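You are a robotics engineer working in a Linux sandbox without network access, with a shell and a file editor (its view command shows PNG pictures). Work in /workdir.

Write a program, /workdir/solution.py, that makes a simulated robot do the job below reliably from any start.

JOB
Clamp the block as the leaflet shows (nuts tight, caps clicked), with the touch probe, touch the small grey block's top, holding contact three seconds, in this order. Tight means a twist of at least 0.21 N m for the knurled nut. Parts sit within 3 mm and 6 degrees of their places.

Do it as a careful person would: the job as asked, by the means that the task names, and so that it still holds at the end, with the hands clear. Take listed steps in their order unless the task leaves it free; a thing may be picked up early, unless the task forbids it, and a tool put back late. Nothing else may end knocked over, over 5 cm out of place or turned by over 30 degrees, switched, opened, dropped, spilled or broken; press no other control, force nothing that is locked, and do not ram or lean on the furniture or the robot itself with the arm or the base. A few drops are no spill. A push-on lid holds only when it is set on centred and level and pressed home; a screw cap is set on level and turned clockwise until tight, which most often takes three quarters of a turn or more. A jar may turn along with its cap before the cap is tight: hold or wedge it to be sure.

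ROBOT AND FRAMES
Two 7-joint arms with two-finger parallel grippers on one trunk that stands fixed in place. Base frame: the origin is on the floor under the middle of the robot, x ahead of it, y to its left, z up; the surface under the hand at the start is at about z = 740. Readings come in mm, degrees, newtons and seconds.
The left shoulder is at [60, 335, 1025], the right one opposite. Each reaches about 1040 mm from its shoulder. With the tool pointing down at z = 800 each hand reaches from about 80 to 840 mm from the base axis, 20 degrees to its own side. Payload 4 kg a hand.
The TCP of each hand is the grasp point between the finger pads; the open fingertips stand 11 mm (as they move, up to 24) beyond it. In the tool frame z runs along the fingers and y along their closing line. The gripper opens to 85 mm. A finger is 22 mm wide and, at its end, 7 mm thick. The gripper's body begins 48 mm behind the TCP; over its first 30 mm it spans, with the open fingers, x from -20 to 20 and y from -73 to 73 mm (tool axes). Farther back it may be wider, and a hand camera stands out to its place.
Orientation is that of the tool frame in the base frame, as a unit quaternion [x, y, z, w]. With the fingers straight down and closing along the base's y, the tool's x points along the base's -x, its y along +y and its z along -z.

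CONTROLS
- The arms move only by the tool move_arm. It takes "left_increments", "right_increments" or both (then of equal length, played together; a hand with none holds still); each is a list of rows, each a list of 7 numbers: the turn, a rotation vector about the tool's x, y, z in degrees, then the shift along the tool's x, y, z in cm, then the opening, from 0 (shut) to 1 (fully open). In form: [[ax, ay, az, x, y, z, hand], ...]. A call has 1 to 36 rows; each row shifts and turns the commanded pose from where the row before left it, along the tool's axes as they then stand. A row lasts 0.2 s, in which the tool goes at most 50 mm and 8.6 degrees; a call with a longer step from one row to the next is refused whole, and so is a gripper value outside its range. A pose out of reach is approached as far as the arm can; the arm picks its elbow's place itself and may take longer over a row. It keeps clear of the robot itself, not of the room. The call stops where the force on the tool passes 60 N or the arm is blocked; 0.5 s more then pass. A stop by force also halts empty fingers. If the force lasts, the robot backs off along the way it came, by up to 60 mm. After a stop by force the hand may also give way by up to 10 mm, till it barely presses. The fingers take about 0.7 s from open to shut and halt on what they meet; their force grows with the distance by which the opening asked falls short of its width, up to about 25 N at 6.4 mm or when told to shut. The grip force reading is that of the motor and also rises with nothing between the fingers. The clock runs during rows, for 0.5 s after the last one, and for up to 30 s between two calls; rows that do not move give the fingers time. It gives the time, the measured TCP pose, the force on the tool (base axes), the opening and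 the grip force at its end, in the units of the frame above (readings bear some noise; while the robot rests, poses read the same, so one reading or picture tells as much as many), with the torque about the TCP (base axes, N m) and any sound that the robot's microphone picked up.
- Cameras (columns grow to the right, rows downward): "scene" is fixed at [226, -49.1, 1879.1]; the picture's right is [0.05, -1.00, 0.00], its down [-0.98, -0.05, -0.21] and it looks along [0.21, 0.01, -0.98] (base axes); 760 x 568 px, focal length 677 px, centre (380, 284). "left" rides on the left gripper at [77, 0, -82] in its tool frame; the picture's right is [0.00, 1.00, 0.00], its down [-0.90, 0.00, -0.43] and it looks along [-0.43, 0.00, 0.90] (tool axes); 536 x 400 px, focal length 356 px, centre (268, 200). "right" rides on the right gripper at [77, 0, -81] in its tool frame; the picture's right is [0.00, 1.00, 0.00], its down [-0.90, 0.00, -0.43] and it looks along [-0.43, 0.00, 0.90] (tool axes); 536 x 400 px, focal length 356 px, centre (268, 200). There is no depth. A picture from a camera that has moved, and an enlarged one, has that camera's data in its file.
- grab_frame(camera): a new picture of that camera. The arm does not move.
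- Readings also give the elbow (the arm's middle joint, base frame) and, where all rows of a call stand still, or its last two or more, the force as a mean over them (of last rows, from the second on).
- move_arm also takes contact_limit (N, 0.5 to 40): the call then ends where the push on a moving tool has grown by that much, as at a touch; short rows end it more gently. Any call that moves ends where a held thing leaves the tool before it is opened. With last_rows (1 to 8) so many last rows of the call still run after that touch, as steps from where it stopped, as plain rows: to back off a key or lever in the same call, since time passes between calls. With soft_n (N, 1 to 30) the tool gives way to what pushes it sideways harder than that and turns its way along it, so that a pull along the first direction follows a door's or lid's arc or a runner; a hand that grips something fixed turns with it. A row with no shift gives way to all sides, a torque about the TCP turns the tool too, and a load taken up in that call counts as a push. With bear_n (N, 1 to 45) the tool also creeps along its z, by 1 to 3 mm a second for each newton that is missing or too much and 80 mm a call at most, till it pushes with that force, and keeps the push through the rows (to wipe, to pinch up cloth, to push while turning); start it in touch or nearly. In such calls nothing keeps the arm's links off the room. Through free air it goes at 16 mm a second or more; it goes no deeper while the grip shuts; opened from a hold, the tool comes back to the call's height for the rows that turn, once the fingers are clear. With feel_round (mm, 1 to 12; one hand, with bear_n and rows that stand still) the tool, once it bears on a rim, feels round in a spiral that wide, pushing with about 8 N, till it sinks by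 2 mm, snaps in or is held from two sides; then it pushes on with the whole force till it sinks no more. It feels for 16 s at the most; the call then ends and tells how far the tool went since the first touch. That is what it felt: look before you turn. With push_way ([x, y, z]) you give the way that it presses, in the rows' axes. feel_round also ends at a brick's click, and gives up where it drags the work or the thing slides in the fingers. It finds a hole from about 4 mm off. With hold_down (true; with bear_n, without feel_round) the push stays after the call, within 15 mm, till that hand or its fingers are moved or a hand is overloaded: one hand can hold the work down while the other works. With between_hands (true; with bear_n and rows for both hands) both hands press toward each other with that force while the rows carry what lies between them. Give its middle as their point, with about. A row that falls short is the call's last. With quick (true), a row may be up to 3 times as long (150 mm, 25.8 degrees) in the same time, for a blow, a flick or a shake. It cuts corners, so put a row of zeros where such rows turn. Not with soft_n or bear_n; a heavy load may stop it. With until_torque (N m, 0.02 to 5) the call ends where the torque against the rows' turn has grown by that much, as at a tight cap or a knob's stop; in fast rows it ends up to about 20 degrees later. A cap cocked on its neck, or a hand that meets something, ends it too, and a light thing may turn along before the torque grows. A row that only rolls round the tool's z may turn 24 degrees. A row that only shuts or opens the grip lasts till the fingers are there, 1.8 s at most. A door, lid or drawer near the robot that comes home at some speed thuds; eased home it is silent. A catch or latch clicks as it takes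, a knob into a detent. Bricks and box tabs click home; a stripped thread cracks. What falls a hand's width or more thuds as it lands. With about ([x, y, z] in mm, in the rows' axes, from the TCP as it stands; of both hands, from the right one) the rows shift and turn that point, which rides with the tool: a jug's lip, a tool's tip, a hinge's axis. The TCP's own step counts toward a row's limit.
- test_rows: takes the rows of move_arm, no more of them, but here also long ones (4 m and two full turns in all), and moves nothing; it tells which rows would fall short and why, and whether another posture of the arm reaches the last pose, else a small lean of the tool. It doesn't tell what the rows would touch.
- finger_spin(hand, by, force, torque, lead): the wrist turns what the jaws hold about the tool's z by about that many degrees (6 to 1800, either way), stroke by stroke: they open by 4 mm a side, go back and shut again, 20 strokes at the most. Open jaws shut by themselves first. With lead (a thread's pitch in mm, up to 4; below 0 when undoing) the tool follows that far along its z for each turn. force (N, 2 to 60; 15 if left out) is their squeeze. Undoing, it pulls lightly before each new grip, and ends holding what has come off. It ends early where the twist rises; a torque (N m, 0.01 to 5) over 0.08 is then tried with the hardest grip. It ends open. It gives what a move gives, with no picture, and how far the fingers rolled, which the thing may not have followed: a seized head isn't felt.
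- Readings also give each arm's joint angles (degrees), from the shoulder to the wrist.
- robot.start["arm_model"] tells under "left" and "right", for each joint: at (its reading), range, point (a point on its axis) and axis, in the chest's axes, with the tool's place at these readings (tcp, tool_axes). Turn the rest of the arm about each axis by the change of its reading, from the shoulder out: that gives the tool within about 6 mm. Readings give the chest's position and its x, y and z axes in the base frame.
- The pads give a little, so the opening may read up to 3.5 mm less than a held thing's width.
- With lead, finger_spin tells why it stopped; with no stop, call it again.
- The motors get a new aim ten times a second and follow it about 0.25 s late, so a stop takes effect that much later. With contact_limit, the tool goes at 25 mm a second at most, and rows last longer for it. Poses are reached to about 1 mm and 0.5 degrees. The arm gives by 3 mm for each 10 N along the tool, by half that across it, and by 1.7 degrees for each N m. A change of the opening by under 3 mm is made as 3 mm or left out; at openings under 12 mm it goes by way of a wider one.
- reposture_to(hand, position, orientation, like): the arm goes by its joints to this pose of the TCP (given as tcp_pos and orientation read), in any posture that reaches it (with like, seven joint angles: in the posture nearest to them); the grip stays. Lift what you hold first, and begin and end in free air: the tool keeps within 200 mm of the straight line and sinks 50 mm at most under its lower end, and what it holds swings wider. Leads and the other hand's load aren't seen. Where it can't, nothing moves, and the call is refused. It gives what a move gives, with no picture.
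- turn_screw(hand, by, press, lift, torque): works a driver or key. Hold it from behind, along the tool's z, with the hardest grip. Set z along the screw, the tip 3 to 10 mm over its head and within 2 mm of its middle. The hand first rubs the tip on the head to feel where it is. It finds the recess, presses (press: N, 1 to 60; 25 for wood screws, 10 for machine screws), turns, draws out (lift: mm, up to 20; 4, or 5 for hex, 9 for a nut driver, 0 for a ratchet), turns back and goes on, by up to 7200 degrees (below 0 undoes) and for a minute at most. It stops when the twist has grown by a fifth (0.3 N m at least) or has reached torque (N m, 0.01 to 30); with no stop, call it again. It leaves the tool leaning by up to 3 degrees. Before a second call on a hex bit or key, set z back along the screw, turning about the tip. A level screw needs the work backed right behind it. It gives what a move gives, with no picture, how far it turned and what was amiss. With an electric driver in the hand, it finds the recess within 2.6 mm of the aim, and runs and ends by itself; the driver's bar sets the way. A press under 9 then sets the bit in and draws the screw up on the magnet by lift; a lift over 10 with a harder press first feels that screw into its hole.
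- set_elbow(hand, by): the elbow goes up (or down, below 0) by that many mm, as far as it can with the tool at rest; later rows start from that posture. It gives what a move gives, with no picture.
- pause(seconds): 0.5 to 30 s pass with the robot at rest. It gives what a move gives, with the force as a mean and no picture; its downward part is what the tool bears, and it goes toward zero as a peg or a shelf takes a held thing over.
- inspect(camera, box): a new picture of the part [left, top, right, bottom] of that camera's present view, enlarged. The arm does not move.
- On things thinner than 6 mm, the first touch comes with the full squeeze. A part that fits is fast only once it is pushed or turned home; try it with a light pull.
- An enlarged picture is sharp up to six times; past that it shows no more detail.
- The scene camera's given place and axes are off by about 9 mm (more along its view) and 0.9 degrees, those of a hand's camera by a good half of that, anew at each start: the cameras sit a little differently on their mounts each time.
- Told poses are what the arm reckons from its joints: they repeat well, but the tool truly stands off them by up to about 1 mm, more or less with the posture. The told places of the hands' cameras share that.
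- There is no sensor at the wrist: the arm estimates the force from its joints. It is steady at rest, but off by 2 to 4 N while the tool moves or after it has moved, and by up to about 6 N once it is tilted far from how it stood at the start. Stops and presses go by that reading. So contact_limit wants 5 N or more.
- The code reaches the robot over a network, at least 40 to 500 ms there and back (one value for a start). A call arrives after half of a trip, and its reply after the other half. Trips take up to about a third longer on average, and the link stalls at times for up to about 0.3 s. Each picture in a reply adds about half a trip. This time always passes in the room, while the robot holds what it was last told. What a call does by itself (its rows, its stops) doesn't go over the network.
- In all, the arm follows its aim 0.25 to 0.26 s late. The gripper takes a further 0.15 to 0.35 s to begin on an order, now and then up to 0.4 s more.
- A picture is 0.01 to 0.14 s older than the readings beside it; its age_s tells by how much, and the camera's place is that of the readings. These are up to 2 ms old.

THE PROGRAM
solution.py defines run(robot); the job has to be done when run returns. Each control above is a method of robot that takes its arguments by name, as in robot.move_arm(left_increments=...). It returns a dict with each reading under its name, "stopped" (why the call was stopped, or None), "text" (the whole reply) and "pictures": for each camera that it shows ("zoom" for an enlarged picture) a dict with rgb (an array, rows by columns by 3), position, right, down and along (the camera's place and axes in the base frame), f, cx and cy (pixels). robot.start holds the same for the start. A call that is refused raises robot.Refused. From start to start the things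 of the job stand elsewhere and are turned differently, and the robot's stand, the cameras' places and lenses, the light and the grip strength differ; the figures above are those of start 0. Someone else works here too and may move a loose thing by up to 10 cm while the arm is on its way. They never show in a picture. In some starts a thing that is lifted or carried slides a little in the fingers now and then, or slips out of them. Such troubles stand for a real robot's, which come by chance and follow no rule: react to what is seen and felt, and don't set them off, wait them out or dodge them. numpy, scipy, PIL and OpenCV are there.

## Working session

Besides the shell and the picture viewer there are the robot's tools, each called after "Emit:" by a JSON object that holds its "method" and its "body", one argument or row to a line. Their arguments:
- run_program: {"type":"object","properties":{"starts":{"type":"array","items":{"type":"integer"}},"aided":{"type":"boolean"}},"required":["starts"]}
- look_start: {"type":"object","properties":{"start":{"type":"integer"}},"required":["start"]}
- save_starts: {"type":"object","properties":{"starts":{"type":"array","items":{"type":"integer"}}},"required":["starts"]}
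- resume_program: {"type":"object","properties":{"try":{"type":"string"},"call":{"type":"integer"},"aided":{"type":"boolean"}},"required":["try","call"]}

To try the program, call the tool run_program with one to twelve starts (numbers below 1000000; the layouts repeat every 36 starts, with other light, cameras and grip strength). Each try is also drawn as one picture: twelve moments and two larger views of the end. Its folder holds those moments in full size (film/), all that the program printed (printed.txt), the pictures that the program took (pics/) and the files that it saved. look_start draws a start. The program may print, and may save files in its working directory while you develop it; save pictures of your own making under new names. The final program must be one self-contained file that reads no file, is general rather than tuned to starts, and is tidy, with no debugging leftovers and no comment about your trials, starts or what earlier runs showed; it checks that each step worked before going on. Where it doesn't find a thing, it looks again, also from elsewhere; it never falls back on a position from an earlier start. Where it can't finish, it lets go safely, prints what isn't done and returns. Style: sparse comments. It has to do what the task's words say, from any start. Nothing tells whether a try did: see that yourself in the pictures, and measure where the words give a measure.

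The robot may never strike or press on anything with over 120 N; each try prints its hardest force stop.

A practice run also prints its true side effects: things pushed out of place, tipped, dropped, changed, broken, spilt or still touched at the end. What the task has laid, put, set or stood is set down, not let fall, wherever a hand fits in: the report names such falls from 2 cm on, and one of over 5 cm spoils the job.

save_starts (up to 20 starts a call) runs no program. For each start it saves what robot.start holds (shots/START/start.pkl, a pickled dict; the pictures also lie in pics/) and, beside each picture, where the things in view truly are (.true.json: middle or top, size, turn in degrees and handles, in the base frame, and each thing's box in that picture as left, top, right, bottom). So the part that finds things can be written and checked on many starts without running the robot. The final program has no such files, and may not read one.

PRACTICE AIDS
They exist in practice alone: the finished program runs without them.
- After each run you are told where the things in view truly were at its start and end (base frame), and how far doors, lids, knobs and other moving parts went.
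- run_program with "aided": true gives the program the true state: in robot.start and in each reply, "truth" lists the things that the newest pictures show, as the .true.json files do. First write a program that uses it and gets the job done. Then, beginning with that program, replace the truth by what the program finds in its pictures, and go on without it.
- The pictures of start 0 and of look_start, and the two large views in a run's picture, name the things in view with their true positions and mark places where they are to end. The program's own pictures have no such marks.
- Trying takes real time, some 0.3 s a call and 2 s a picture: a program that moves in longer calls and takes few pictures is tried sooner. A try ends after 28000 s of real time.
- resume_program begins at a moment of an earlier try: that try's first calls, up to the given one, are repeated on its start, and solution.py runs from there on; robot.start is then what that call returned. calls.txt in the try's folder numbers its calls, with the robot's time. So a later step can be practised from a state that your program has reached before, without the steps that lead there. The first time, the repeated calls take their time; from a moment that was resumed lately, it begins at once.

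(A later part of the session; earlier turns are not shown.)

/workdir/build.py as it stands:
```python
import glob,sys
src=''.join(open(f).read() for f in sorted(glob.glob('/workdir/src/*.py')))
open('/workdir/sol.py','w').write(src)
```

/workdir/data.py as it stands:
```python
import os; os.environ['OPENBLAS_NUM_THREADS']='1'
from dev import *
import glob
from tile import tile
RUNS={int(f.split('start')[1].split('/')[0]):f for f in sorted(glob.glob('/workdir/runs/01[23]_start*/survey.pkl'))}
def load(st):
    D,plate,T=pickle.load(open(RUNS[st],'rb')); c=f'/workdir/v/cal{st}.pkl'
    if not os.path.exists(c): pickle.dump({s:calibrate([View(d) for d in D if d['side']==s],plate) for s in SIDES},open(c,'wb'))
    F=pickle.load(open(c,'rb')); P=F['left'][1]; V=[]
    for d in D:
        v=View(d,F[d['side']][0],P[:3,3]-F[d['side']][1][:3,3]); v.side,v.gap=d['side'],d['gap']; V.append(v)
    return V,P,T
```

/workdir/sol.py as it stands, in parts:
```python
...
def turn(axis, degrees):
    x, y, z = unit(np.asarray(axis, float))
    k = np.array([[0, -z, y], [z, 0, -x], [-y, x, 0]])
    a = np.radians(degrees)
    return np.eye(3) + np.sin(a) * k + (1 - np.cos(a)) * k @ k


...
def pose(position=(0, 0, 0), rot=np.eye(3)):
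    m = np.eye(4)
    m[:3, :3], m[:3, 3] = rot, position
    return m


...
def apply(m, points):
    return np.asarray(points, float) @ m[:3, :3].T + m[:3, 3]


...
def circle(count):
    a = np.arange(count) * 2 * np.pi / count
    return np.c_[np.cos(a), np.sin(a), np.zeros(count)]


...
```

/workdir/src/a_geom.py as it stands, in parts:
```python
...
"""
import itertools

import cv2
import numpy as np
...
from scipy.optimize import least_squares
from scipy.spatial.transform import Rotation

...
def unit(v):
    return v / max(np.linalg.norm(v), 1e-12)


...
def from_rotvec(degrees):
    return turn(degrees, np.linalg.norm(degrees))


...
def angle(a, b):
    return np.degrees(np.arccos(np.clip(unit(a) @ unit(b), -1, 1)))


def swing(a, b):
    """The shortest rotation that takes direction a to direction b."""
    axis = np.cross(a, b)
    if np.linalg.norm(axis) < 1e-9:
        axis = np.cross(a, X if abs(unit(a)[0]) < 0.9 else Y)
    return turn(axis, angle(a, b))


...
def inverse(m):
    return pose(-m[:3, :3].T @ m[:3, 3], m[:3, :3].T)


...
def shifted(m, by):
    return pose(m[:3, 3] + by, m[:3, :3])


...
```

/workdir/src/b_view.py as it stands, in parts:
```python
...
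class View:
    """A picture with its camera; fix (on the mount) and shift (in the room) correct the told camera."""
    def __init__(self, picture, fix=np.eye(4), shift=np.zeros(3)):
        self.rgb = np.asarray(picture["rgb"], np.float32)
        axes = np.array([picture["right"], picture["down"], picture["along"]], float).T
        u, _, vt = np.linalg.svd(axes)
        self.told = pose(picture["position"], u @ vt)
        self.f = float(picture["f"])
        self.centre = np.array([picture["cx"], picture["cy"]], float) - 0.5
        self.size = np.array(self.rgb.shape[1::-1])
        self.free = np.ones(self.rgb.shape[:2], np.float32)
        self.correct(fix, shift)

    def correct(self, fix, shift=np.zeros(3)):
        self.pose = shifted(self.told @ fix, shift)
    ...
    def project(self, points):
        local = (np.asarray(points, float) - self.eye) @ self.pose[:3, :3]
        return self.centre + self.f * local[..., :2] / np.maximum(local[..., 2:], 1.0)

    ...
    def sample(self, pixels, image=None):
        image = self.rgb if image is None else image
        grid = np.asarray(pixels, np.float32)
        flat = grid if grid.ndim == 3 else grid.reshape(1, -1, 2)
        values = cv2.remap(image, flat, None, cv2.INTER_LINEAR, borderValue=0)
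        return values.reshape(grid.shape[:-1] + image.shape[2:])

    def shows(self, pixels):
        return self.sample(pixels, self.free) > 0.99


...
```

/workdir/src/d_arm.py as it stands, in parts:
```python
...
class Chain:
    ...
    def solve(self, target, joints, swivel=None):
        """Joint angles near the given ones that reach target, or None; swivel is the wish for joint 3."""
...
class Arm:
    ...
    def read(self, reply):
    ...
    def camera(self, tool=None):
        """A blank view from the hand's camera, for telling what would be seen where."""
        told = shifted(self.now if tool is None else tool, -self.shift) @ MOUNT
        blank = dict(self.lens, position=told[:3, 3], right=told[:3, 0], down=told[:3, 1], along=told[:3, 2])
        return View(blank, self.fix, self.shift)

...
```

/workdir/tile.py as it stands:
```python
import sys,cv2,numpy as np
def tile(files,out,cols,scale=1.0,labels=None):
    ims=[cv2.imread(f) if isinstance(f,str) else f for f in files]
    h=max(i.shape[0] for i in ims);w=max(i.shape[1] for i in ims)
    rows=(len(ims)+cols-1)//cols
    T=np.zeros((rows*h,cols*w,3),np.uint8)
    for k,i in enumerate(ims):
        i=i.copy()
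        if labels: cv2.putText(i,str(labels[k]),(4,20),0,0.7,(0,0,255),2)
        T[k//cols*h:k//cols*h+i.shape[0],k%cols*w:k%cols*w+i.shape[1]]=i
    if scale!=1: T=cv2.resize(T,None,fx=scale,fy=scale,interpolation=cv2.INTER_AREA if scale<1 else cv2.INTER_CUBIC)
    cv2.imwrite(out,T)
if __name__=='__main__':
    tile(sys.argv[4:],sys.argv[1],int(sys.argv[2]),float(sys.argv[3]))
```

View /workdir/v/a.png

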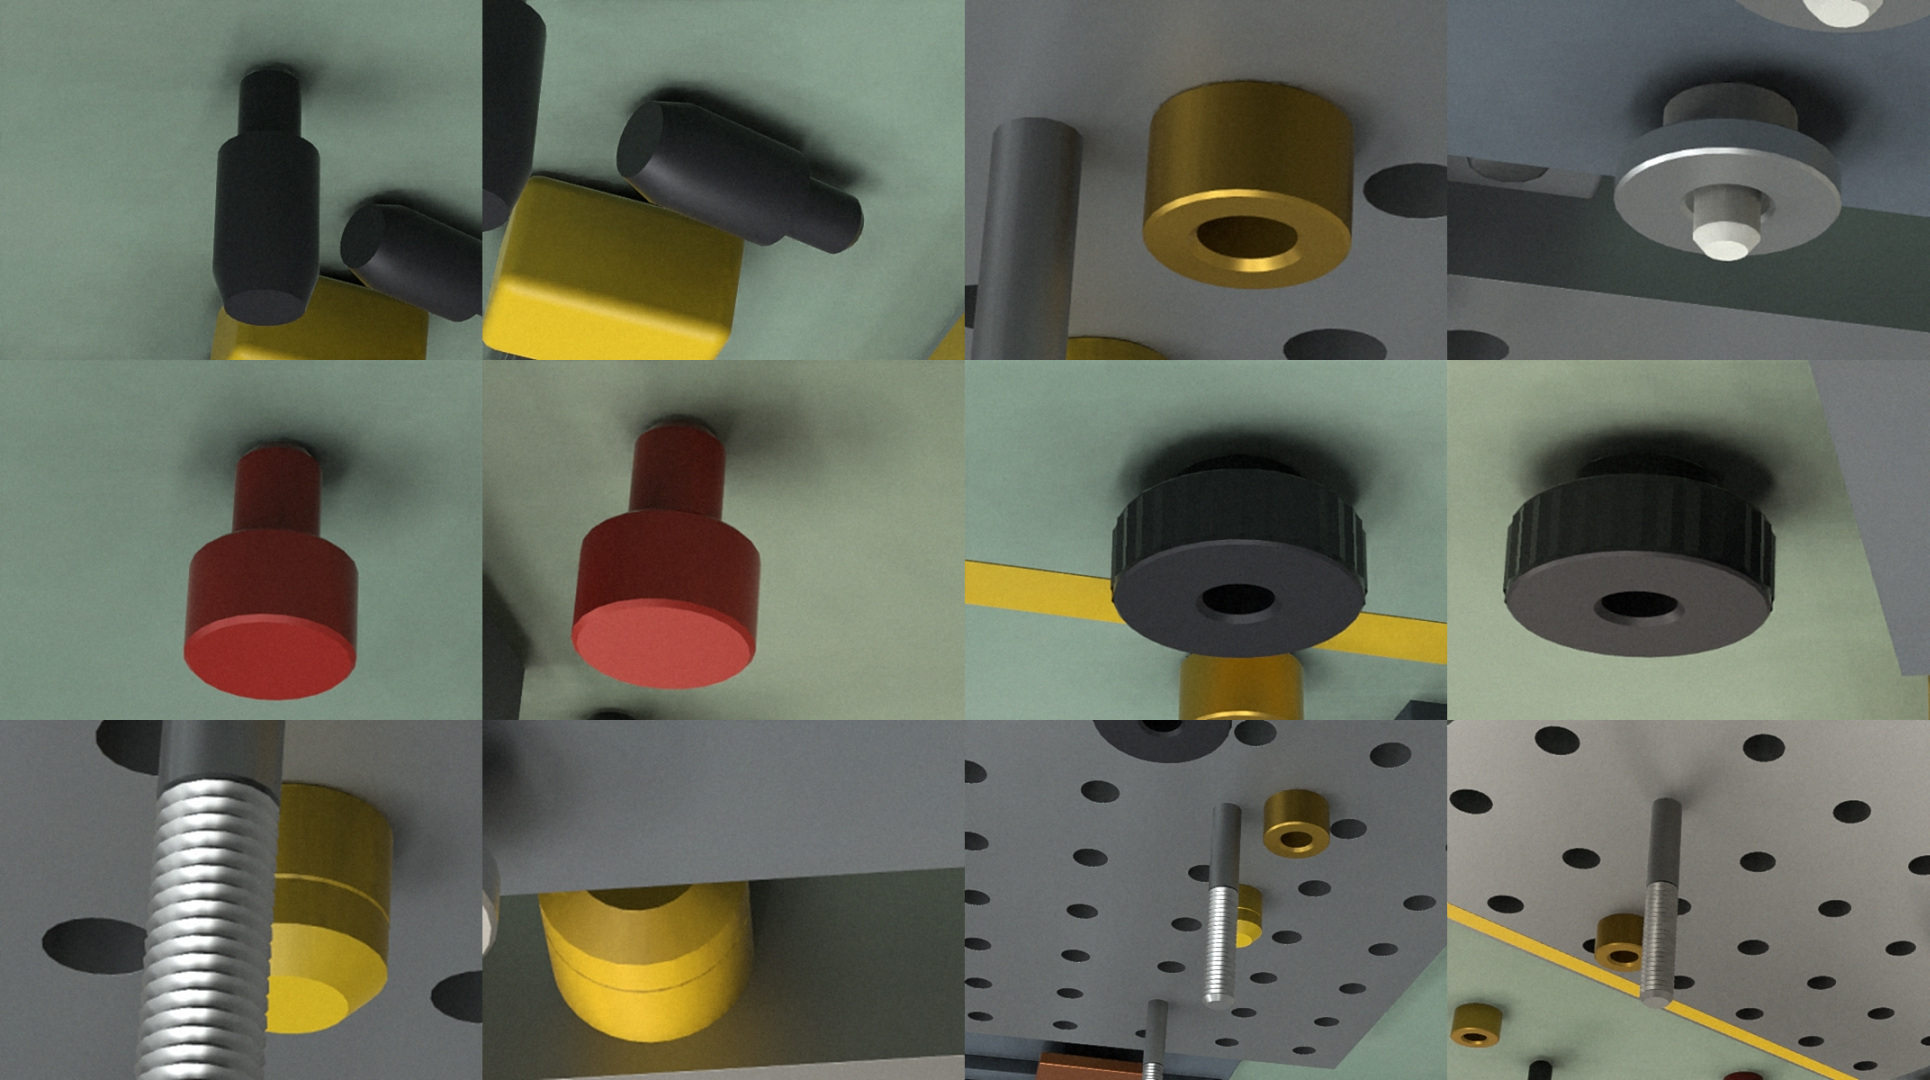

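```bash
cd /workdir; cat > t8.py <<'E'
from dev import *
from tile import tile
ims=[]
D6=pickle.load(open('runs/009_start6/data.pkl','rb'));D19=pickle.load(open('runs/009_start19/data.pkl','rb'));E=pickle.load(open('runs/010_start6/data.pkl','rb'))
for p in (E[12][2],E[13][2],E[14][2],E[15][2],E[16][2],E[17][2],D19[28][2],D19[29][2],E[20][2],E[21][2],E[22][2],E[23][2],D6[26][2],D6[27][2],D6[28][2],D6[30][2]):
    ims.append(np.ascontiguousarray(p['rgb'][...,::-1]))
tile(ims,'v/a.png',4,0.85)
E
python3 t8.py
```

```text
(no output)
```

View /workdir/v/a.png

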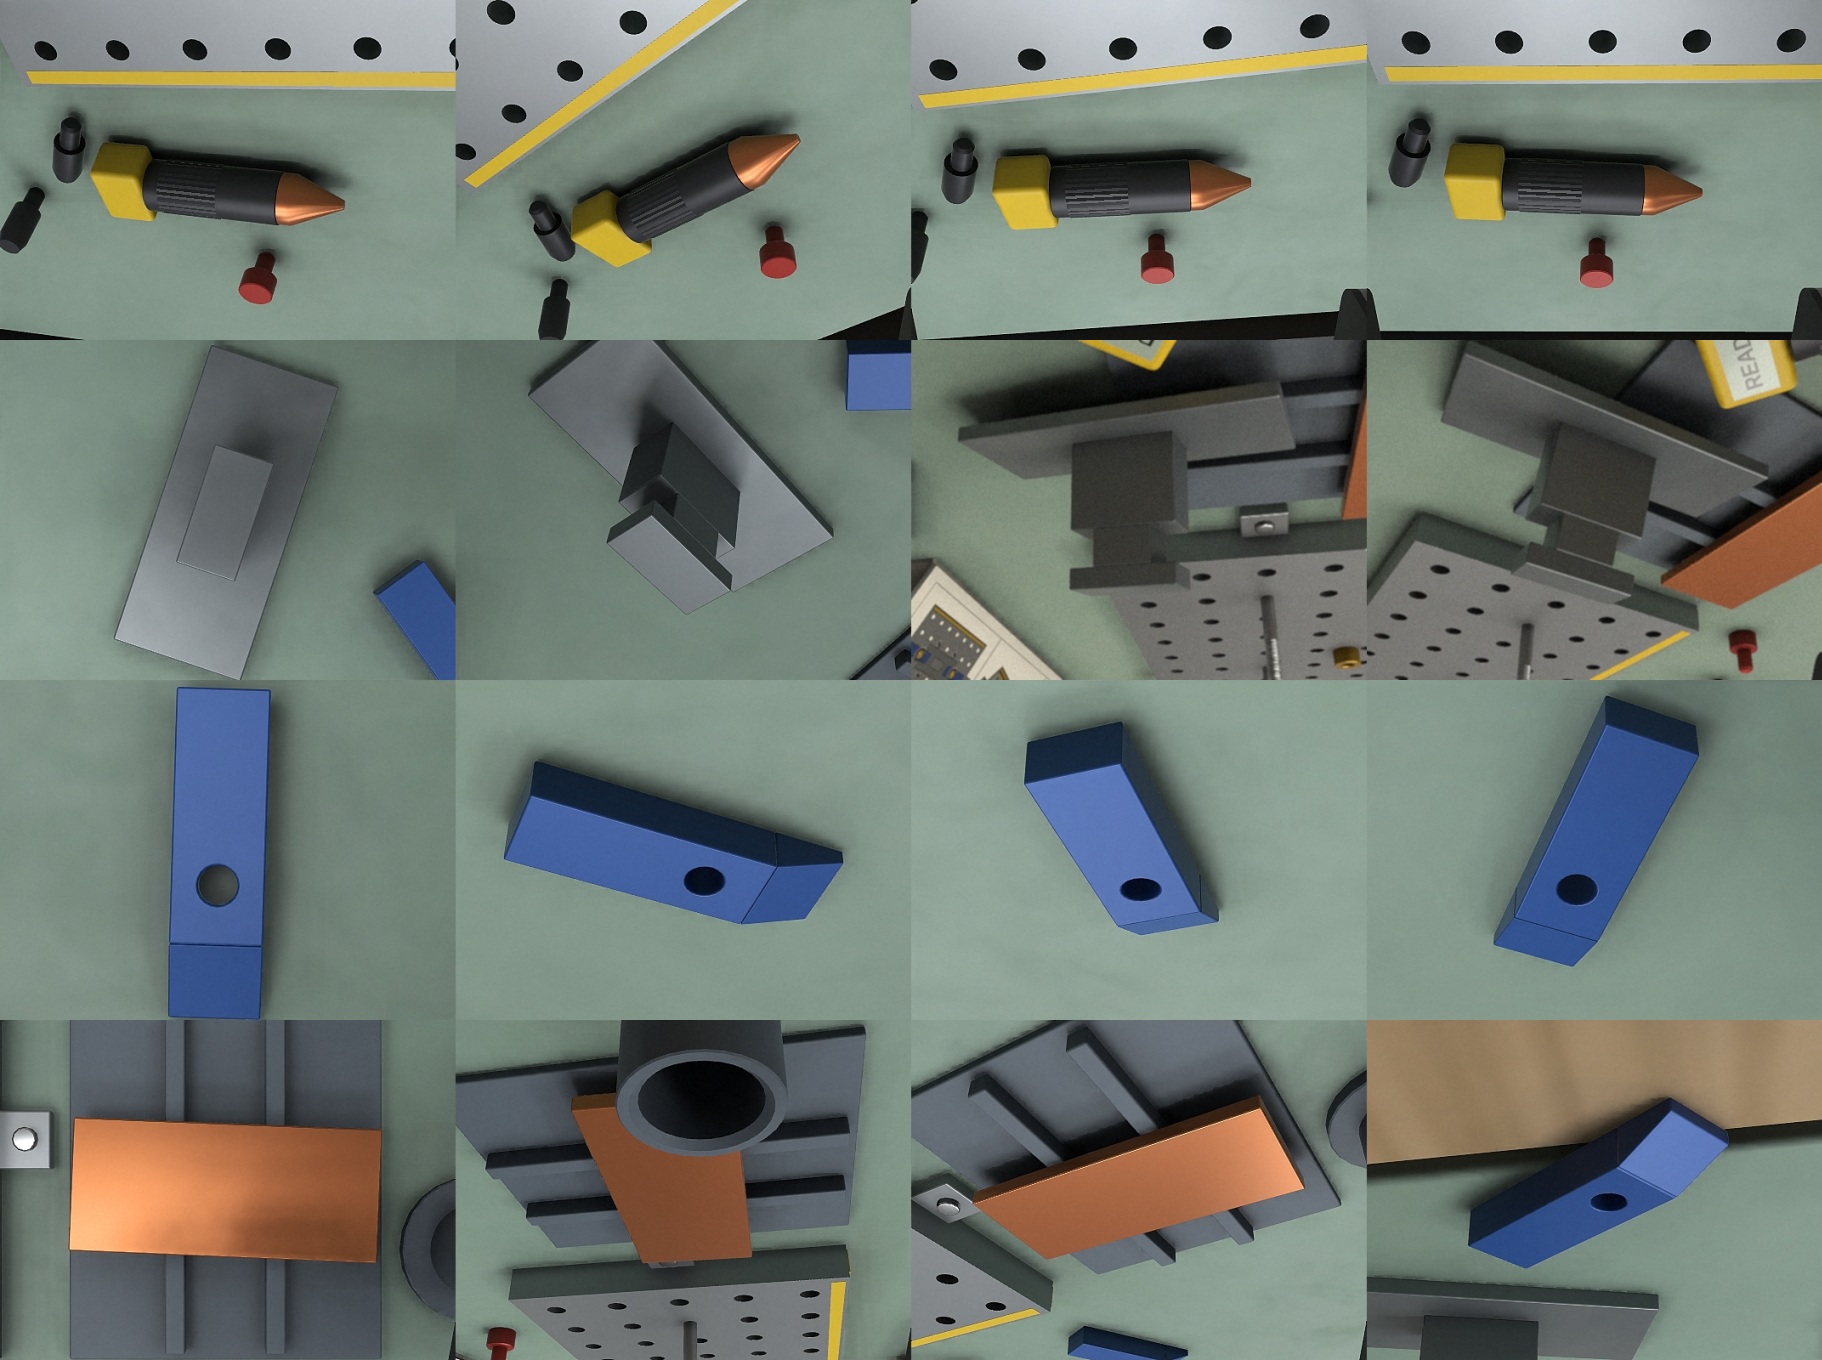

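```bash
cd /workdir; cat > t9.py <<'E'
from data import *
import collections
def lathe(*prof,n=24): return np.concatenate([circle(n)*r+Z*z for z,r in prof])
def box(x,y,z): return np.array(list(itertools.product(x,y,z)),float)
M={'locating pin':[lathe((-5.5,8),(13,8),(20.5,6))],'heel post':[lathe((.5,9.5),(13.5,9.5))],'brass bush':[lathe((-5.5,8.7),(5.5,8.7))],
'thick washer':[lathe((-2,11),(2,11))],'knurled nut':[lathe((-2,15),(8,15))],'spatter cap':[lathe((-8,8),(4,8),(8,4.5))],
'small strap clamp':[box((-21,21),(-11,11),(-6,6))],'copper chill plate':[box((-60,60),(-26,26),(-3,3))],'small grey block':[box((-60,60),(-26,26),(-31,-25)),box((-20,20),(-10,10),(-25,31))]}
S=collections.defaultdict(list); rng=np.random.default_rng(0); mats=[]
for st in RUNS:
    V,P,T=load(st); row=[]
    for v in V:
        im=v.rgb[:240]; L=np.log(im+4); gr=L[...,1]-(L[...,0]+L[...,2])/2
        g=cv2.blur(gr,(5,5)); m=(g>0.08)&(L[...,1]>L[...,0])&(L[...,1]>4)
        v.mat=np.median(L[m],0) if m.sum()>2000 else None
        row.append(v.mat if v.mat is not None else np.full(3,np.nan))
    row=np.array(row)
    for s in SIDES:
        r=row[[v.side==s for v in V]]; print(st,s,'mat',np.exp(np.nanmedian(r,0)).round(),'r-g %.2f+-%.2f b-g %.2f+-%.2f lum sd %.2f'%(np.nanmean(r[:,0]-r[:,1]),np.nanstd(r[:,0]-r[:,1]),np.nanmean(r[:,2]-r[:,1]),np.nanstd(r[:,2]-r[:,1]),np.nanstd(r[:,1])),np.isnan(r[:,0]).sum()) if st<10 else 0
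    seen=set(); items=[]
    for t in T:
        k=(t['name'],tuple(t['centre']))
        if t['name'] in M and t['tilt']<3 and k not in seen: seen.add(k); items.append((t['name'],[apply(pose(t['centre'],turn(Z,t['yaw'])),p) for p in M[t['name']]]))
    items+=[('plate',[apply(P,box((8,27),(8,27),(0,))+[i*35,j*35,0])]) for i in (-2,0) for j in (-3,-1,1)]
    items+=[('rack',[apply(P,box((40,80),(160,230),(0,)))]),('rack',[apply(P,box((40,80),(240,310),(0,)))]),('rack2',[apply(P,box((10,45),(-190,-160),(-14,)))])]
    items+=[('mat',[apply(P,box((x,x+30),(y,y+30),(-18,)))]) for x,y in ((-130,100),(-200,-100),(100,50),(-150,-200),(150,300),(-250,200))]
    for name,pcs in items:
        for v in V:
            if v.mat is None: continue
            m=np.zeros((400,536),np.uint8)
            if (pcs[0].mean(0)-v.eye)@v.pose[:3,2]<100: continue
            for p in pcs: cv2.fillConvexPoly(m,cv2.convexHull(np.round(v.project(p)).astype(np.int32)),1)
            m[240:]=0; m=cv2.erode(m,np.ones((5,5),np.uint8))>0
            if m.sum()>5:
                px=np.log(v.rgb[m]+4)-v.mat; S[name].append(px[rng.integers(0,len(px),25)])
S={k:np.concatenate(v) for k,v in S.items()}; pickle.dump(S,open('v/colours.pkl','wb'))
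ims=[]
for k,px in S.items():
    a=px[:,0]-px[:,1]; b=px[:,2]-px[:,1]; l=px.mean(1)
    def h(u,w,ru,rw):
        H=np.histogram2d(w,u,bins=(150,150),range=(rw,ru))[0][::-1]; im=cv2.resize((255*np.log1p(H)/np.log1p(H.max())).astype(np.uint8),(300,300),interpolation=0); im=cv2.cvtColor(im,8)
        for t in np.arange(-3,3,.5):
            x=int((t-ru[0])/(ru[1]-ru[0])*300); y=int(300-(t-rw[0])/(rw[1]-rw[0])*300); c=(0,160,0) if t==0 else (70,40,40)
            if 0<=x<300: im[:,x]=np.maximum(im[:,x],c)
            if 0<=y<300: im[y]=np.maximum(im[y],c)
        return im
    ims.append(np.hstack([h(a,b,(-.75,1.75),(-1.5,1.25)),h((a+b)/2,l,(-.25,.75),(-2.25,1))]))
tile(ims,'v/a.png',3,1,list(S))
E
python3 t9.py
```

```text
0 left mat [131. 157. 147.] r-g -0.17+-0.01 b-g -0.07+-0.01 lum sd 0.06 0
0 right mat [118. 139. 130.] r-g -0.16+-0.01 b-g -0.06+-0.01 lum sd 0.08 0
4 left mat [118. 135. 128.] r-g -0.15+-0.01 b-g -0.06+-0.01 lum sd 0.08 0
4 right mat [122. 135. 121.] r-g -0.10+-0.01 b-g -0.11+-0.01 lum sd 0.07 0
6 left mat [116. 135. 121.] r-g -0.15+-0.01 b-g -0.11+-0.00 lum sd 0.07 0
6 right mat [117. 135. 123.] r-g -0.14+-0.01 b-g -0.09+-0.00 lum sd 0.08 0
7 left mat [154. 175. 159.] r-g -0.12+-0.01 b-g -0.10+-0.00 lum sd 0.05 0
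7 right mat [161. 186. 171.] r-g -0.15+-0.01 b-g -0.09+-0.00 lum sd 0.05 0
8 left mat [115. 136. 131.] r-g -0.16+-0.01 b-g -0.04+-0.01 lum sd 0.05 0
8 right mat [111. 134. 129.] r-g -0.19+-0.01 b-g -0.04+-0.01 lum sd 0.05 0
9 left mat [134. 149. 135.] r-g -0.11+-0.01 b-g -0.10+-0.01 lum sd 0.08 0
9 right mat [127. 143. 130.] r-g -0.12+-0.01 b-g -0.10+-0.01 lum sd 0.09 0
```

View /workdir/v/a.png

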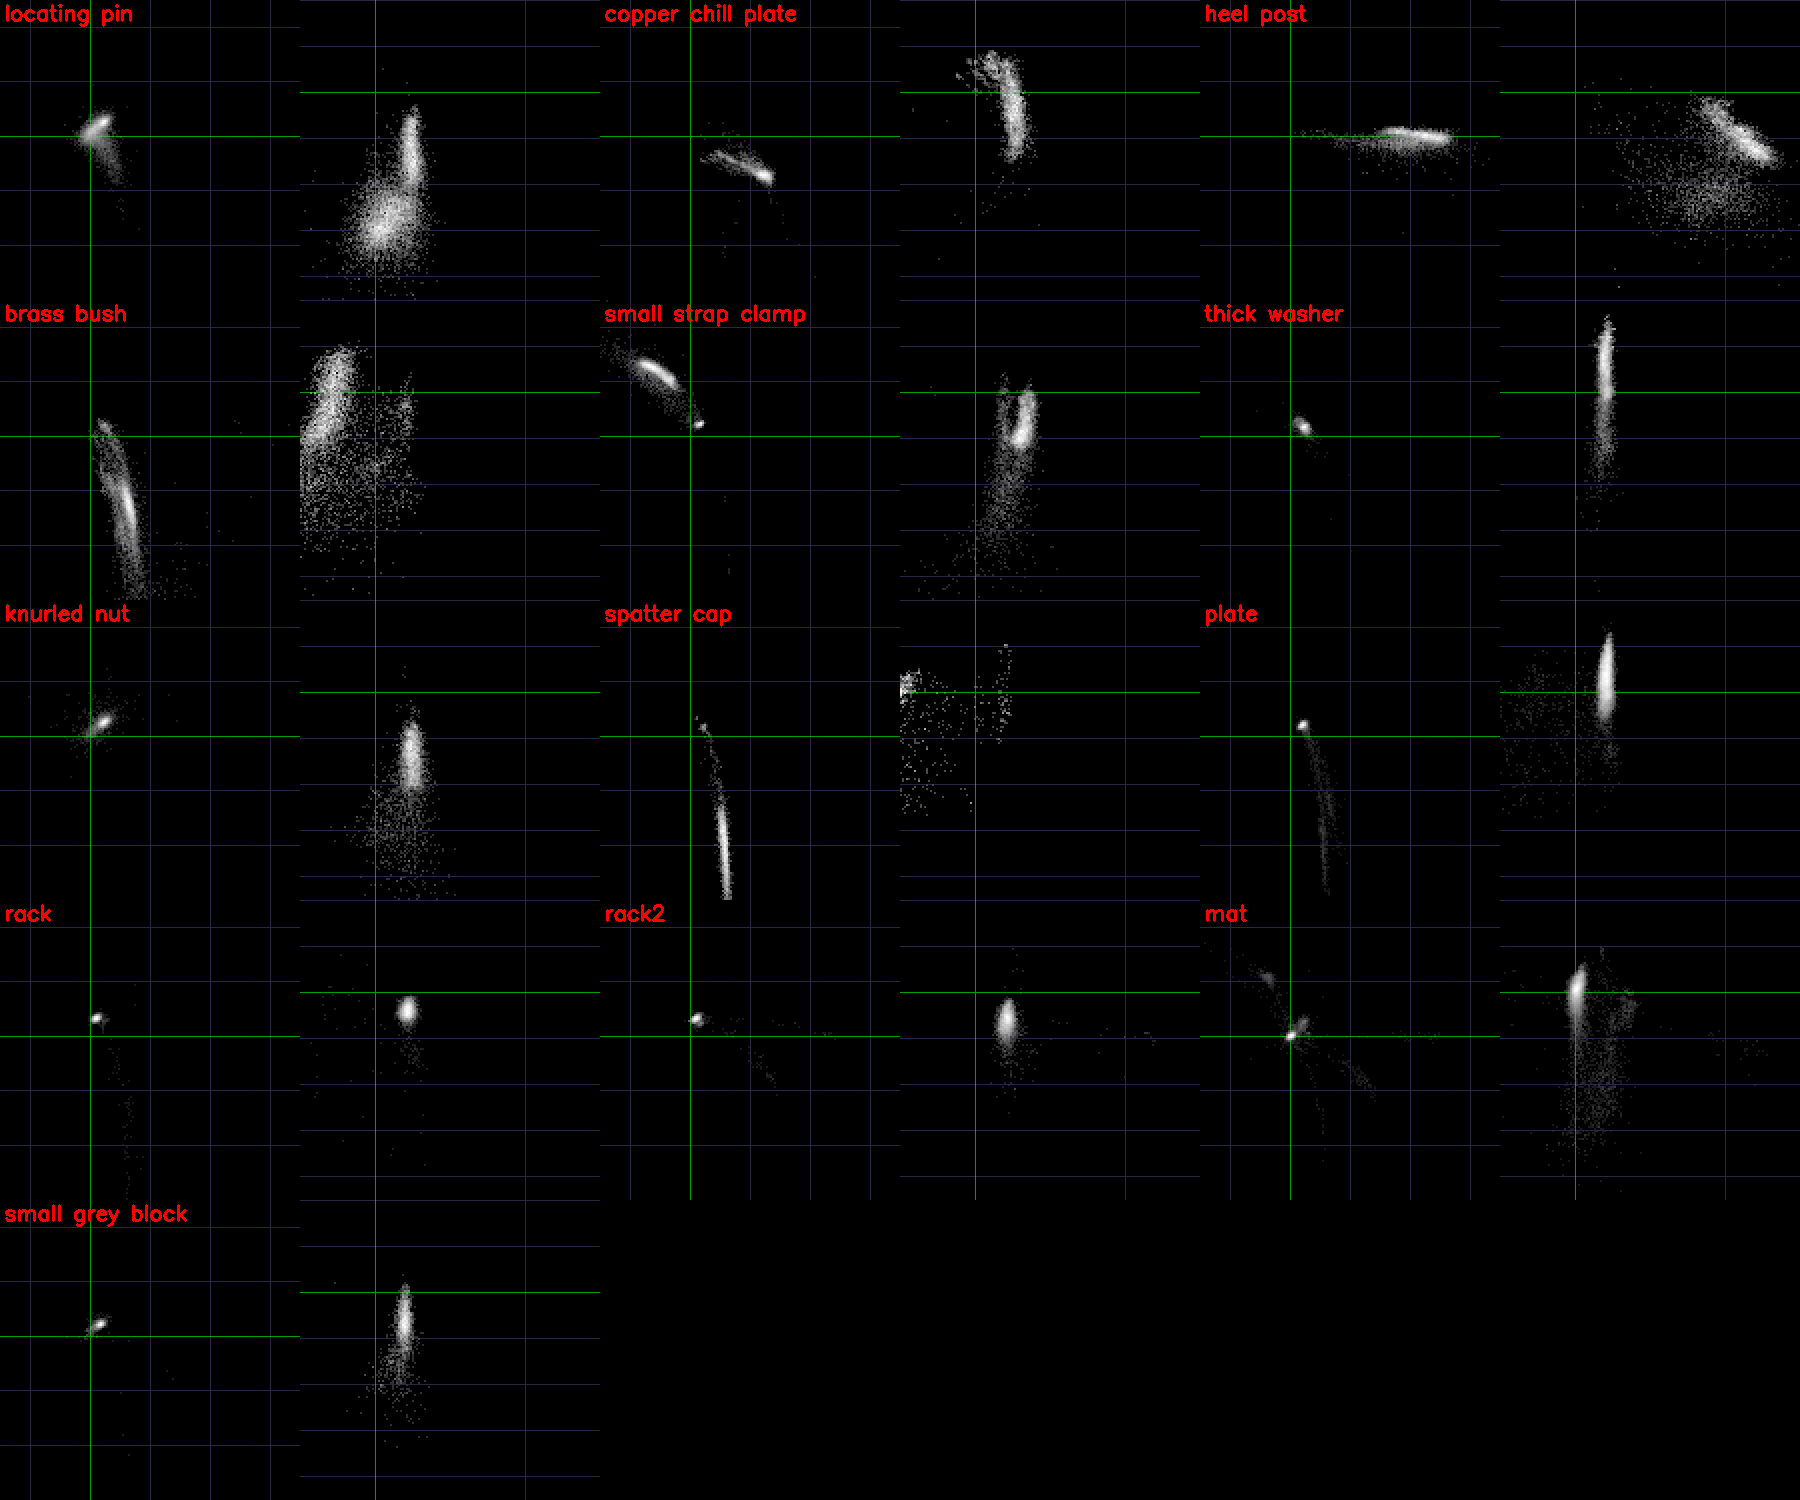

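```bash
cd /workdir
python3 - <<'E'
import re
s=open('/workdir/src/a_geom.py').read()
s=s.replace("import itertools\n","import itertools\nfrom functools import cached_property, lru_cache\n").replace("from scipy.spatial.transform","from scipy.spatial import ConvexHull\nfrom scipy.spatial.transform")
open('/workdir/src/a_geom.py','w').write(s)
E
git init -q 2>/dev/null; printf 'runs\nshots\nv\npics\nstart0\n__pycache__\n' > .gitignore
mv src/b_view.py src/c_view.py; mv src/c_plate.py src/d_plate.py; mv src/d_arm.py src/h_arm.py
cat > src/b_shapes.py <<'E'


# ---------------------------------------------------------------- shapes

class Piece:
    """A convex solid of one colour."""

    def __init__(self, colour, corners):
        self.colour, self.corners = colour, corners
        self.hull = ConvexHull(corners)
        self.planes = np.unique(self.hull.equations.round(5), axis=0)

    def edge_samples(self, spacing):
        """Rows of point, direction, the normals on both sides and length."""
        rows = []
        for i, neighbours in enumerate(self.hull.neighbors):
            for k, j in enumerate(neighbours):
                one, other = self.hull.equations[[i, j], :3]
                if j > i and one @ other < 0.9999:
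                    a, b = self.corners[np.delete(self.hull.simplices[i], k)]
                    length = np.linalg.norm(b - a)
                    count = max(1, round(length / spacing))
                    rows += [np.r_[a + (b - a) * (n + 0.5) / count, (b - a) / length, one, other, length / count]
                             for n in range(count)]
        return np.array(rows)

    def face_samples(self, spacing):
        """Rows of point and normal, spread evenly over the surface."""
        a, b, c = self.corners[self.hull.simplices].transpose(1, 0, 2)
        total = np.cumsum(np.linalg.norm(np.cross(b - a, c - a), axis=1) / 2)
        face = np.searchsorted(total, np.arange(spacing ** 2 / 2, total[-1], spacing ** 2))
        shares = np.arange(1, len(face) + 1)[:, None] * [0.7549, 0.5698] % 1
        shares = np.where(shares.sum(1, keepdims=True) > 1, 1 - shares, shares)
        points = a[face] + shares[:, :1] * (b - a)[face] + shares[:, 1:] * (c - a)[face]
        return np.c_[points, self.hull.equations[face, :3]]

    def blocks(self, points, eye):
        """Which of the lines from points to eye pass through the piece."""
        outside = points @ self.planes[:, :3].T + self.planes[:, 3] + 0.02
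        rate = (eye - points) @ self.planes[:, :3].T + 1e-9
        share = -outside / rate
        return np.where(rate < 0, share, 0).max(1) < np.where(rate > 0, share, 1).min(1)


def lathe(colour, *profile, at=(0, 0, 0), sides=24):
    """A round piece from pairs of height and radius."""
    return Piece(colour, np.concatenate([circle(sides) * radius + Z * z + at for z, radius in profile]))


def box(colour, x, y, z):
    return Piece(colour, np.array(list(itertools.product(x, y, z)), float))


def prism(colour, section, y):
    """A piece whose section in x and z is drawn out along y."""
    return Piece(colour, np.array([(x, side, z) for x, z in section for side in y], float))


def mouth(z, radius, at=(0, 0, 0)):
    """The opening of a bore, as a film on the face at height z."""
    return lathe(None, (z - 0.06, radius), (z + 0.06, radius), at=at, sides=16)


class Shape:
    """A kind of thing, as it stands when it is assembled; turns is its symmetry about z (0 if round)."""

    def __init__(self, name, pieces, turns=0, spacing=3.0):
        self.name, self.pieces, self.turns, self.spacing = name, pieces, turns, spacing
        self.solids = [piece for piece in pieces if piece.colour]
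        self.corners = np.concatenate([piece.corners for piece in self.solids])
        self.middle = (self.corners.min(0) + self.corners.max(0)) / 2
        self.radius = np.linalg.norm(self.corners - self.middle, axis=1).max()
        self.height = self.corners[:, 2].max()
        self.colours = list(dict.fromkeys(piece.colour for piece in self.solids))

    @cached_property
    def edges(self):
        return np.concatenate([piece.edge_samples(self.spacing) for piece in self.pieces])

    @cached_property
    def faces(self):
        rows = [piece.face_samples(1.3 * self.spacing) for piece in self.solids]
        return np.concatenate([np.c_[r, np.full(len(r), self.colours.index(piece.colour))]
                               for r, piece in zip(rows, self.solids)])

    def blocks(self, points, eye):
        return np.any([piece.blocks(points, eye) for piece in self.pieces], 0)

    def seen_from(self, eye):
        """The edge samples and the face samples that an eye sees."""
        sight = eye - self.edges[:, :3]
        one, other = self.edges[:, 6:9], self.edges[:, 9:12]
        fronts = (np.sum(sight * one, 1) > 0).astype(int) + (np.sum(sight * other, 1) > 0)
        sharp = np.sum(one * other, 1) < 0.8
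        edges = self.edges[((fronts == 1) | ((fronts == 2) & sharp)) & (self.edges[:, 12] > 0.3)]
        faces = self.faces[np.sum((eye - self.faces[:, :3]) * self.faces[:, 3:6], 1) > 0]
        if len(self.pieces) > 1:
            clear = ~self.blocks(np.r_[edges[:, :3], faces[:, :3]], eye)
            edges, faces = edges[clear[:len(edges)]], faces[clear[len(edges):]]
        return edges, faces


class Thing:
    """A shape at a pose; match tells how well the pictures bear it out, from 0 to 1."""

    def __init__(self, shape, where, match=1.0):
        self.shape, self.pose, self.match = shape, where, match

    @property
    def middle(self):
        return apply(self.pose, self.shape.middle)

    @property
    def corners(self):
        return apply(self.pose, self.shape.corners)

    @property
    def tilt(self):
        return angle(self.pose[:3, 2], Z)

    def blocks(self, points, eye):
        back = inverse(self.pose)
        return self.shape.blocks(apply(back, points), apply(back, eye))
E
cat > src/e_fit.py <<'E'


# ---------------------------------------------------------------- fitting shapes to pictures

def edge_lines(view, where, edges):
    """Points, pixels, picture normals and lengths as seen, of edge samples."""
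    points = apply(where, edges[:, :3])
    pixels = view.project(points)
    along = view.project(points + 0.1 * edges[:, 3:6] @ where[:3, :3].T) - pixels
    size = np.linalg.norm(along, axis=1) + 1e-9
    normals = along[:, ::-1] * [1, -1] / size[:, None]
    return points, pixels, normals, edges[:, 12] * size * 10 / view.scale(points)


def unhidden(points, view, others):
    clear = view.shows(view.project(points))
    for other in others:
        sight = unit(points.mean(0) - view.eye)
        spread = np.linalg.norm(points - points.mean(0), axis=1).max()
        if np.linalg.norm(np.cross(other.middle - view.eye, sight)) < other.shape.radius + spread:
            clear &= ~other.blocks(points, view.eye)
    return clear


def edge_offsets(view, pixels, normals, reach, soft):
    """For each edge sample, how many pixels along its normal the picture's edge lies, and its strength."""
    step = max(0.5, reach / 12)
    span = np.arange(-np.ceil(reach / step) - 3, np.ceil(reach / step) + 4) * step
    profile = view.sample(pixels[:, None] + normals[:, None] * span[:, None], view.contrast)
    slope = ndimage.gaussian_filter1d(profile, max(1.0, soft / step), axis=1, order=1)
    strength = np.linalg.norm(slope, axis=2) * max(step, soft)
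    inner = strength[:, 1:-1]
    peaks = (inner >= strength[:, :-2]) & (inner > strength[:, 2:])
    worth = peaks * inner * np.exp(-(span[1:-1] / reach) ** 2)
    at, rows = worth.argmax(1) + 1, np.arange(len(pixels))
    before, top, after = strength[rows, at - 1], strength[rows, at], strength[rows, at + 1]
    shift = np.clip(0.5 * (before - after) / np.minimum(before - 2 * top + after, -1e-6), -0.5, 0.5)
    return span[at] + shift * step, top * peaks[rows, at - 1]


def refine(thing, views, others=(), reaches=(3, 3, 2, 2, 1.2, 1.2, 0.7, 0.7), slack=(20, 20, 20, 30, 30, 30),
           axes=np.eye(3)):
    """The pose that lays the thing's edges on those of the pictures.

    slack tells how far its middle may go along the given axes and how far it may turn about them.
    """
    shape, where, moved = thing.shape, thing.pose, np.zeros(6)
    prior = 1 / np.maximum(slack, 1e-3) ** 2
    for reach in reaches:
        middle, rows = apply(where, shape.middle), []
        for view in views:
            edges = shape.seen_from(apply(inverse(where), view.eye))[0]
            points, pixels, normals, lengths = edge_lines(view, where, edges)
            scale = view.scale(middle)
            offsets, strength = edge_offsets(view, pixels, normals, max(2.0, reach * scale), view.softness)
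            planes = np.c_[normals, np.sum(normals * (view.centre - pixels), 1) / view.f] @ view.pose[:3, :3].T
            error = 0.1 + 0.5 / scale
            weights = unhidden(points, view, others) * lengths / shape.spacing * strength ** 2 / (strength ** 2 + 0.03 ** 2)
            rows.append(np.c_[planes @ axes, np.radians(np.cross(points - middle, planes)) @ axes,
                              offsets / view.scale(points), weights / error ** 2,
                              np.full(len(points), max(0.4 * reach, 0.6 / scale))])
        rows = np.concatenate(rows)
        jacobian, offsets, weights, tolerance = rows[:, :6], *rows[:, 6:].T
        step = np.zeros(6)
        for widen in (2, 1.4, 1, 1):
            trust = weights / (1 + ((offsets - jacobian @ step) / (widen * tolerance)) ** 2) ** 2 / 4
            step = np.linalg.solve(jacobian.T * trust @ jacobian + np.diag(prior),
                                   jacobian.T @ (trust * offsets) - prior * moved)
        moved += step
        where = pose(middle + axes @ step[:3], from_rotvec(axes @ step[3:])) @ shifted(where, -middle)
    return Thing(shape, where, thing.match)
E
python3 - <<'E'
s=open('/workdir/src/c_view.py').read()
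s=s.replace('''        self.correct(fix, shift)

    def correct''','''        self.softness = 0.7 if self.f < 500 else 1.0
        self.correct(fix, shift)

    @cached_property
    def contrast(self):
        """Lightness and two hues, weighted so that a step in any of them counts alike."""
        mix = np.array([[1 / 3, 1 / 3, 1 / 3], [1, -1, 0], [0, -1, 1]], np.float32)
        return cv2.transform(cv2.GaussianBlur(np.log(self.rgb + 25), (0, 0), 0.6), mix)

    def correct''')
open('/workdir/src/c_view.py','w').write(s)
E
python3 build.py
cat >> dev.py <<'E'
def draw(v,things,up=1,crop=None,col=(0,255,0)):
    im=np.ascontiguousarray(np.clip(255*(v.rgb[...,::-1]/255)**0.7,0,255).astype(np.uint8)); o=np.zeros(2)
    if crop is not None:
        c=v.project(crop[0]); h=crop[1]*v.scale(crop[0]); up=crop[2]/(2*h); o=c-h
        im=cv2.warpAffine(im,np.array([[up,0,-o[0]*up],[0,up,-o[1]*up]]),(crop[2],crop[2]),flags=cv2.INTER_CUBIC)
    elif up!=1: im=cv2.warpAffine(im,np.array([[up,0,0],[0,up,0.]]),(int(im.shape[1]*up),int(im.shape[0]*up)),flags=cv2.INTER_CUBIC)
    for t in things:
        if (t.middle-v.eye)@v.pose[:3,2]<20: continue
        e=t.shape.seen_from(apply(inverse(t.pose),v.eye))[0]
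        a=(v.project(apply(t.pose,e[:,:3]-e[:,3:6]*e[:,12:]*.25))-o)*up; b=(v.project(apply(t.pose,e[:,:3]+e[:,3:6]*e[:,12:]*.25))-o)*up
        for p,q in zip(a,b):
            if np.abs(p).max()<5000: cv2.line(im,tuple(int(x) for x in p*16),tuple(int(x) for x in q*16),col,1,cv2.LINE_AA,4)
    return im
E
cat > t10.py <<'E'
from dev import *
from tile import tile
def zooms(run,st):
    F=pickle.load(open(f'v/fix{st}.pkl','rb')); out={}
    for d in pickle.load(open(f'runs/{run}_start{st}/data.pkl','rb')):
        if d[0] in('cal','hand','handz','own'): continue
        v=View(d[2],F[d[1]][0]); out.setdefault((st,d[0],tuple(np.round(d[3]))),[]).append(v)
    return out
ZS={**zooms('009',6),**zooms('009',19)}
def measure(make,p,cases,free,n=8):
    """cases: list of [views,pose,slack]; joint fit of shape parameters"""
    p=dict(p)
    for it in range(n):
        S=make(**p); rows=[]; reach=[2,1.5,1,1,.7,.5,.5,.4][min(it,7)]
        Sd={k:make(**dict(p,**{k:p[k]+0.02})) for k in free}
        for ci,c in enumerate(cases):
            c[1]=refine(Thing(S,c[1]),c[0],reaches=(3,2,2,reach) if it==0 else (reach,reach),slack=c[2]).pose
            for v in c[0]:
                e=S.seen_from(apply(inverse(c[1]),v.eye))[0]; pts,px,nr,ln=edge_lines(v,c[1],e); sc=v.scale(pts)
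                off,stg=edge_offsets(v,px,nr,max(2,reach*sc.mean()),1.0)
                pl=np.c_[nr,np.sum(nr*(v.centre-px),1)/v.f]@v.pose[:3,:3].T
                J=np.zeros((len(e),len(free)+6*len(cases)))
                for k,name in enumerate(free):
                    E=Sd[name].edges; d=np.linalg.norm(E[None,:,:3]-e[:,None,:3],axis=2); j=d.argmin(1)
                    J[:,k]=np.sum(((E[j,:3]-e[:,:3])@c[1][:3,:3].T)*pl,1)/0.02*(d.min(1)<0.05)
                J[:,len(free)+6*ci:len(free)+6*ci+6]=np.c_[pl,np.radians(np.cross(pts-apply(c[1],S.middle),pl))]
                rows.append(np.c_[J,off/sc,v.shows(px)*ln*stg**2/(stg**2+.03**2)])
        R=np.concatenate(rows); J,r,w=R[:,:-2],R[:,-2],R[:,-1]; x=np.zeros(J.shape[1])
        pr=np.r_[np.full(len(free),0.3),np.concatenate([0.03/np.maximum(c[2],1e-3)**2 for c in cases])]
        for k in range(5):
            t=w/(1+((r-J@x)/(0.4*reach))**2)**2; x=np.linalg.solve(J.T*t@J+np.diag(pr),J.T@(t*r))
        for k,name in enumerate(free): p[name]+=x[k]
        for ci,c in enumerate(cases):
            s=x[len(free)+6*ci:][:6]; m=apply(c[1],S.middle); c[1]=pose(m+s[:3],from_rotvec(s[3:]))@shifted(c[1],-m)
    print(S.name,{k:round(float(v),2) for k,v in p.items()},'mad',np.median(np.abs(r[w>.3])).round(3),[c[1][:3,3].round(1).tolist() for c in cases])
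    S=make(**p); return [draw(v,[Thing(S,c[1])],crop=(apply(c[1],S.middle),S.radius*1.1,380)) for c in cases for v in c[0]]
UP=(20,20,20,0,0,0); ANY=(20,20,20,30,30,30)
def up(st,name,c,h,flip=False): return [ZS[(st,name,c)],pose(np.array(c)-Z*h/2*(-1 if flip else 1),turn(X,180*flip)),UP]
if __name__=='__main__':
    ims=[]
    pin=lambda rs,c,hs,r,ht,h,rt,cb:Shape('pin',[lathe('black',(0,rs-c),(c,rs),(hs,rs)),lathe('black',(hs,r-cb),(hs+cb,r),(ht,r),(h,rt))])
    ims+=measure(pin,dict(rs=5,c=1,hs=15,r=8,ht=34,h=41,rt=6.2,cb=.5),[up(6,'locating pin',(362,248,760),41),up(19,'locating pin',(687,117,760),41),[ZS[(6,'locating pin',(405,207,748))],pose((405,207,748),swing(Z,turn(Z,-20)@X))@pose(-20.5*Z),ANY]],'rs c hs r ht h rt cb'.split())
    post=lambda rs,c,hs,r,h,ct:Shape('post',[lathe('red',(0,rs-c),(c,rs),(hs,rs)),lathe('red',(hs,r),(h-ct,r),(h,r-ct))])
    ims+=measure(post,dict(rs=5,c=1,hs=14,r=9.5,h=27,ct=.6),[up(6,'heel post',(320,119,753),27),up(19,'heel post',(713,184,753),27),up(19,'heel post',(450,-129,753),27,True)],'rs c hs r h ct'.split())
    bush=lambda r,h,c,b:Shape('bush',[lathe('brass',(0,r-c),(c,r),(h-c,r),(h,r-c)),mouth(h,b)])
    ims+=measure(bush,dict(r=8.75,h=11,c=.5,b=5.3),[up(6,'brass bush',(563,157,764),11),up(19,'brass bush',(426,-5,746),11)],'r h c b'.split())
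    washer=lambda r,h,c,b:Shape('washer',[lathe('steel',(0,r-c),(c,r),(h-c,r),(h,r-c)),mouth(h,b)])
    ims+=measure(washer,dict(r=11.25,h=4,c=.4,b=5),[up(6,'thick washer',(564,251,767),4)],'r h c b'.split())
    nut=lambda rh,hh,r,h,c,b:Shape('nut',[lathe('black',(0,rh),(hh,rh)),lathe('black',(hh,r-c),(hh+c,r),(h-c,r),(h,r-c)),mouth(h,b)])
    ims+=measure(nut,dict(rh=9,hh=6,r=15,h=16,c=.6,b=4.8),[up(6,'knurled nut',(413,458,748),16),up(19,'knurled nut',(476,154,748),16)],'rh hh r h c b'.split())
    cap=lambda r,ht,h,rt:Shape('cap',[lathe('yellow',(0,r),(ht,r),(h,rt))])
    ims+=measure(cap,dict(r=8,ht=12.5,h=16,rt=4.5),[up(6,'spatter cap',(558,104,766),16)],'r ht h rt'.split())
    tile(ims,'v/a.png',7,0.72)
E
time python3 t10.py
```

```text
pin {'rs': 4.97, 'c': -0.03, 'hs': 14.74, 'r': 8.0, 'ht': 34.51, 'h': 40.88, 'rt': 6.05, 'cb': -0.04} mad 0.113 [[362.3, 247.7, 739.6], [686.5, 118.8, 740.1], [386.5, 216.9, 748.8]]
post {'rs': 4.97, 'c': 1.42, 'hs': 15.52, 'r': 9.53, 'h': 26.11, 'ct': 0.02} mad 0.077 [[319.3, 118.5, 740.0], [713.0, 185.2, 740.1], [450.7, -129.1, 766.0]]
bush {'r': 8.68, 'h': 11.35, 'c': 0.0, 'b': 5.26} mad 0.053 [[562.6, 156.1, 757.8], [426.3, -3.9, 740.0]]
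washer {'r': 11.24, 'h': 3.3, 'c': -0.01, 'b': 4.97} mad 0.03 [[563.9, 250.1, 765.0]]
nut {'rh': 8.49, 'hh': 5.94, 'r': 15.27, 'h': 15.39, 'c': 0.02, 'b': 5.26} mad 0.076 [[413.6, 458.0, 740.1], [475.6, 154.9, 740.4]]
cap {'r': 8.04, 'ht': 12.94, 'h': 16.13, 'rt': 5.06} mad 0.024 [[557.1, 103.4, 757.8]]
real	0m10.394s
user	0m9.756s
sys	0m0.792s
```

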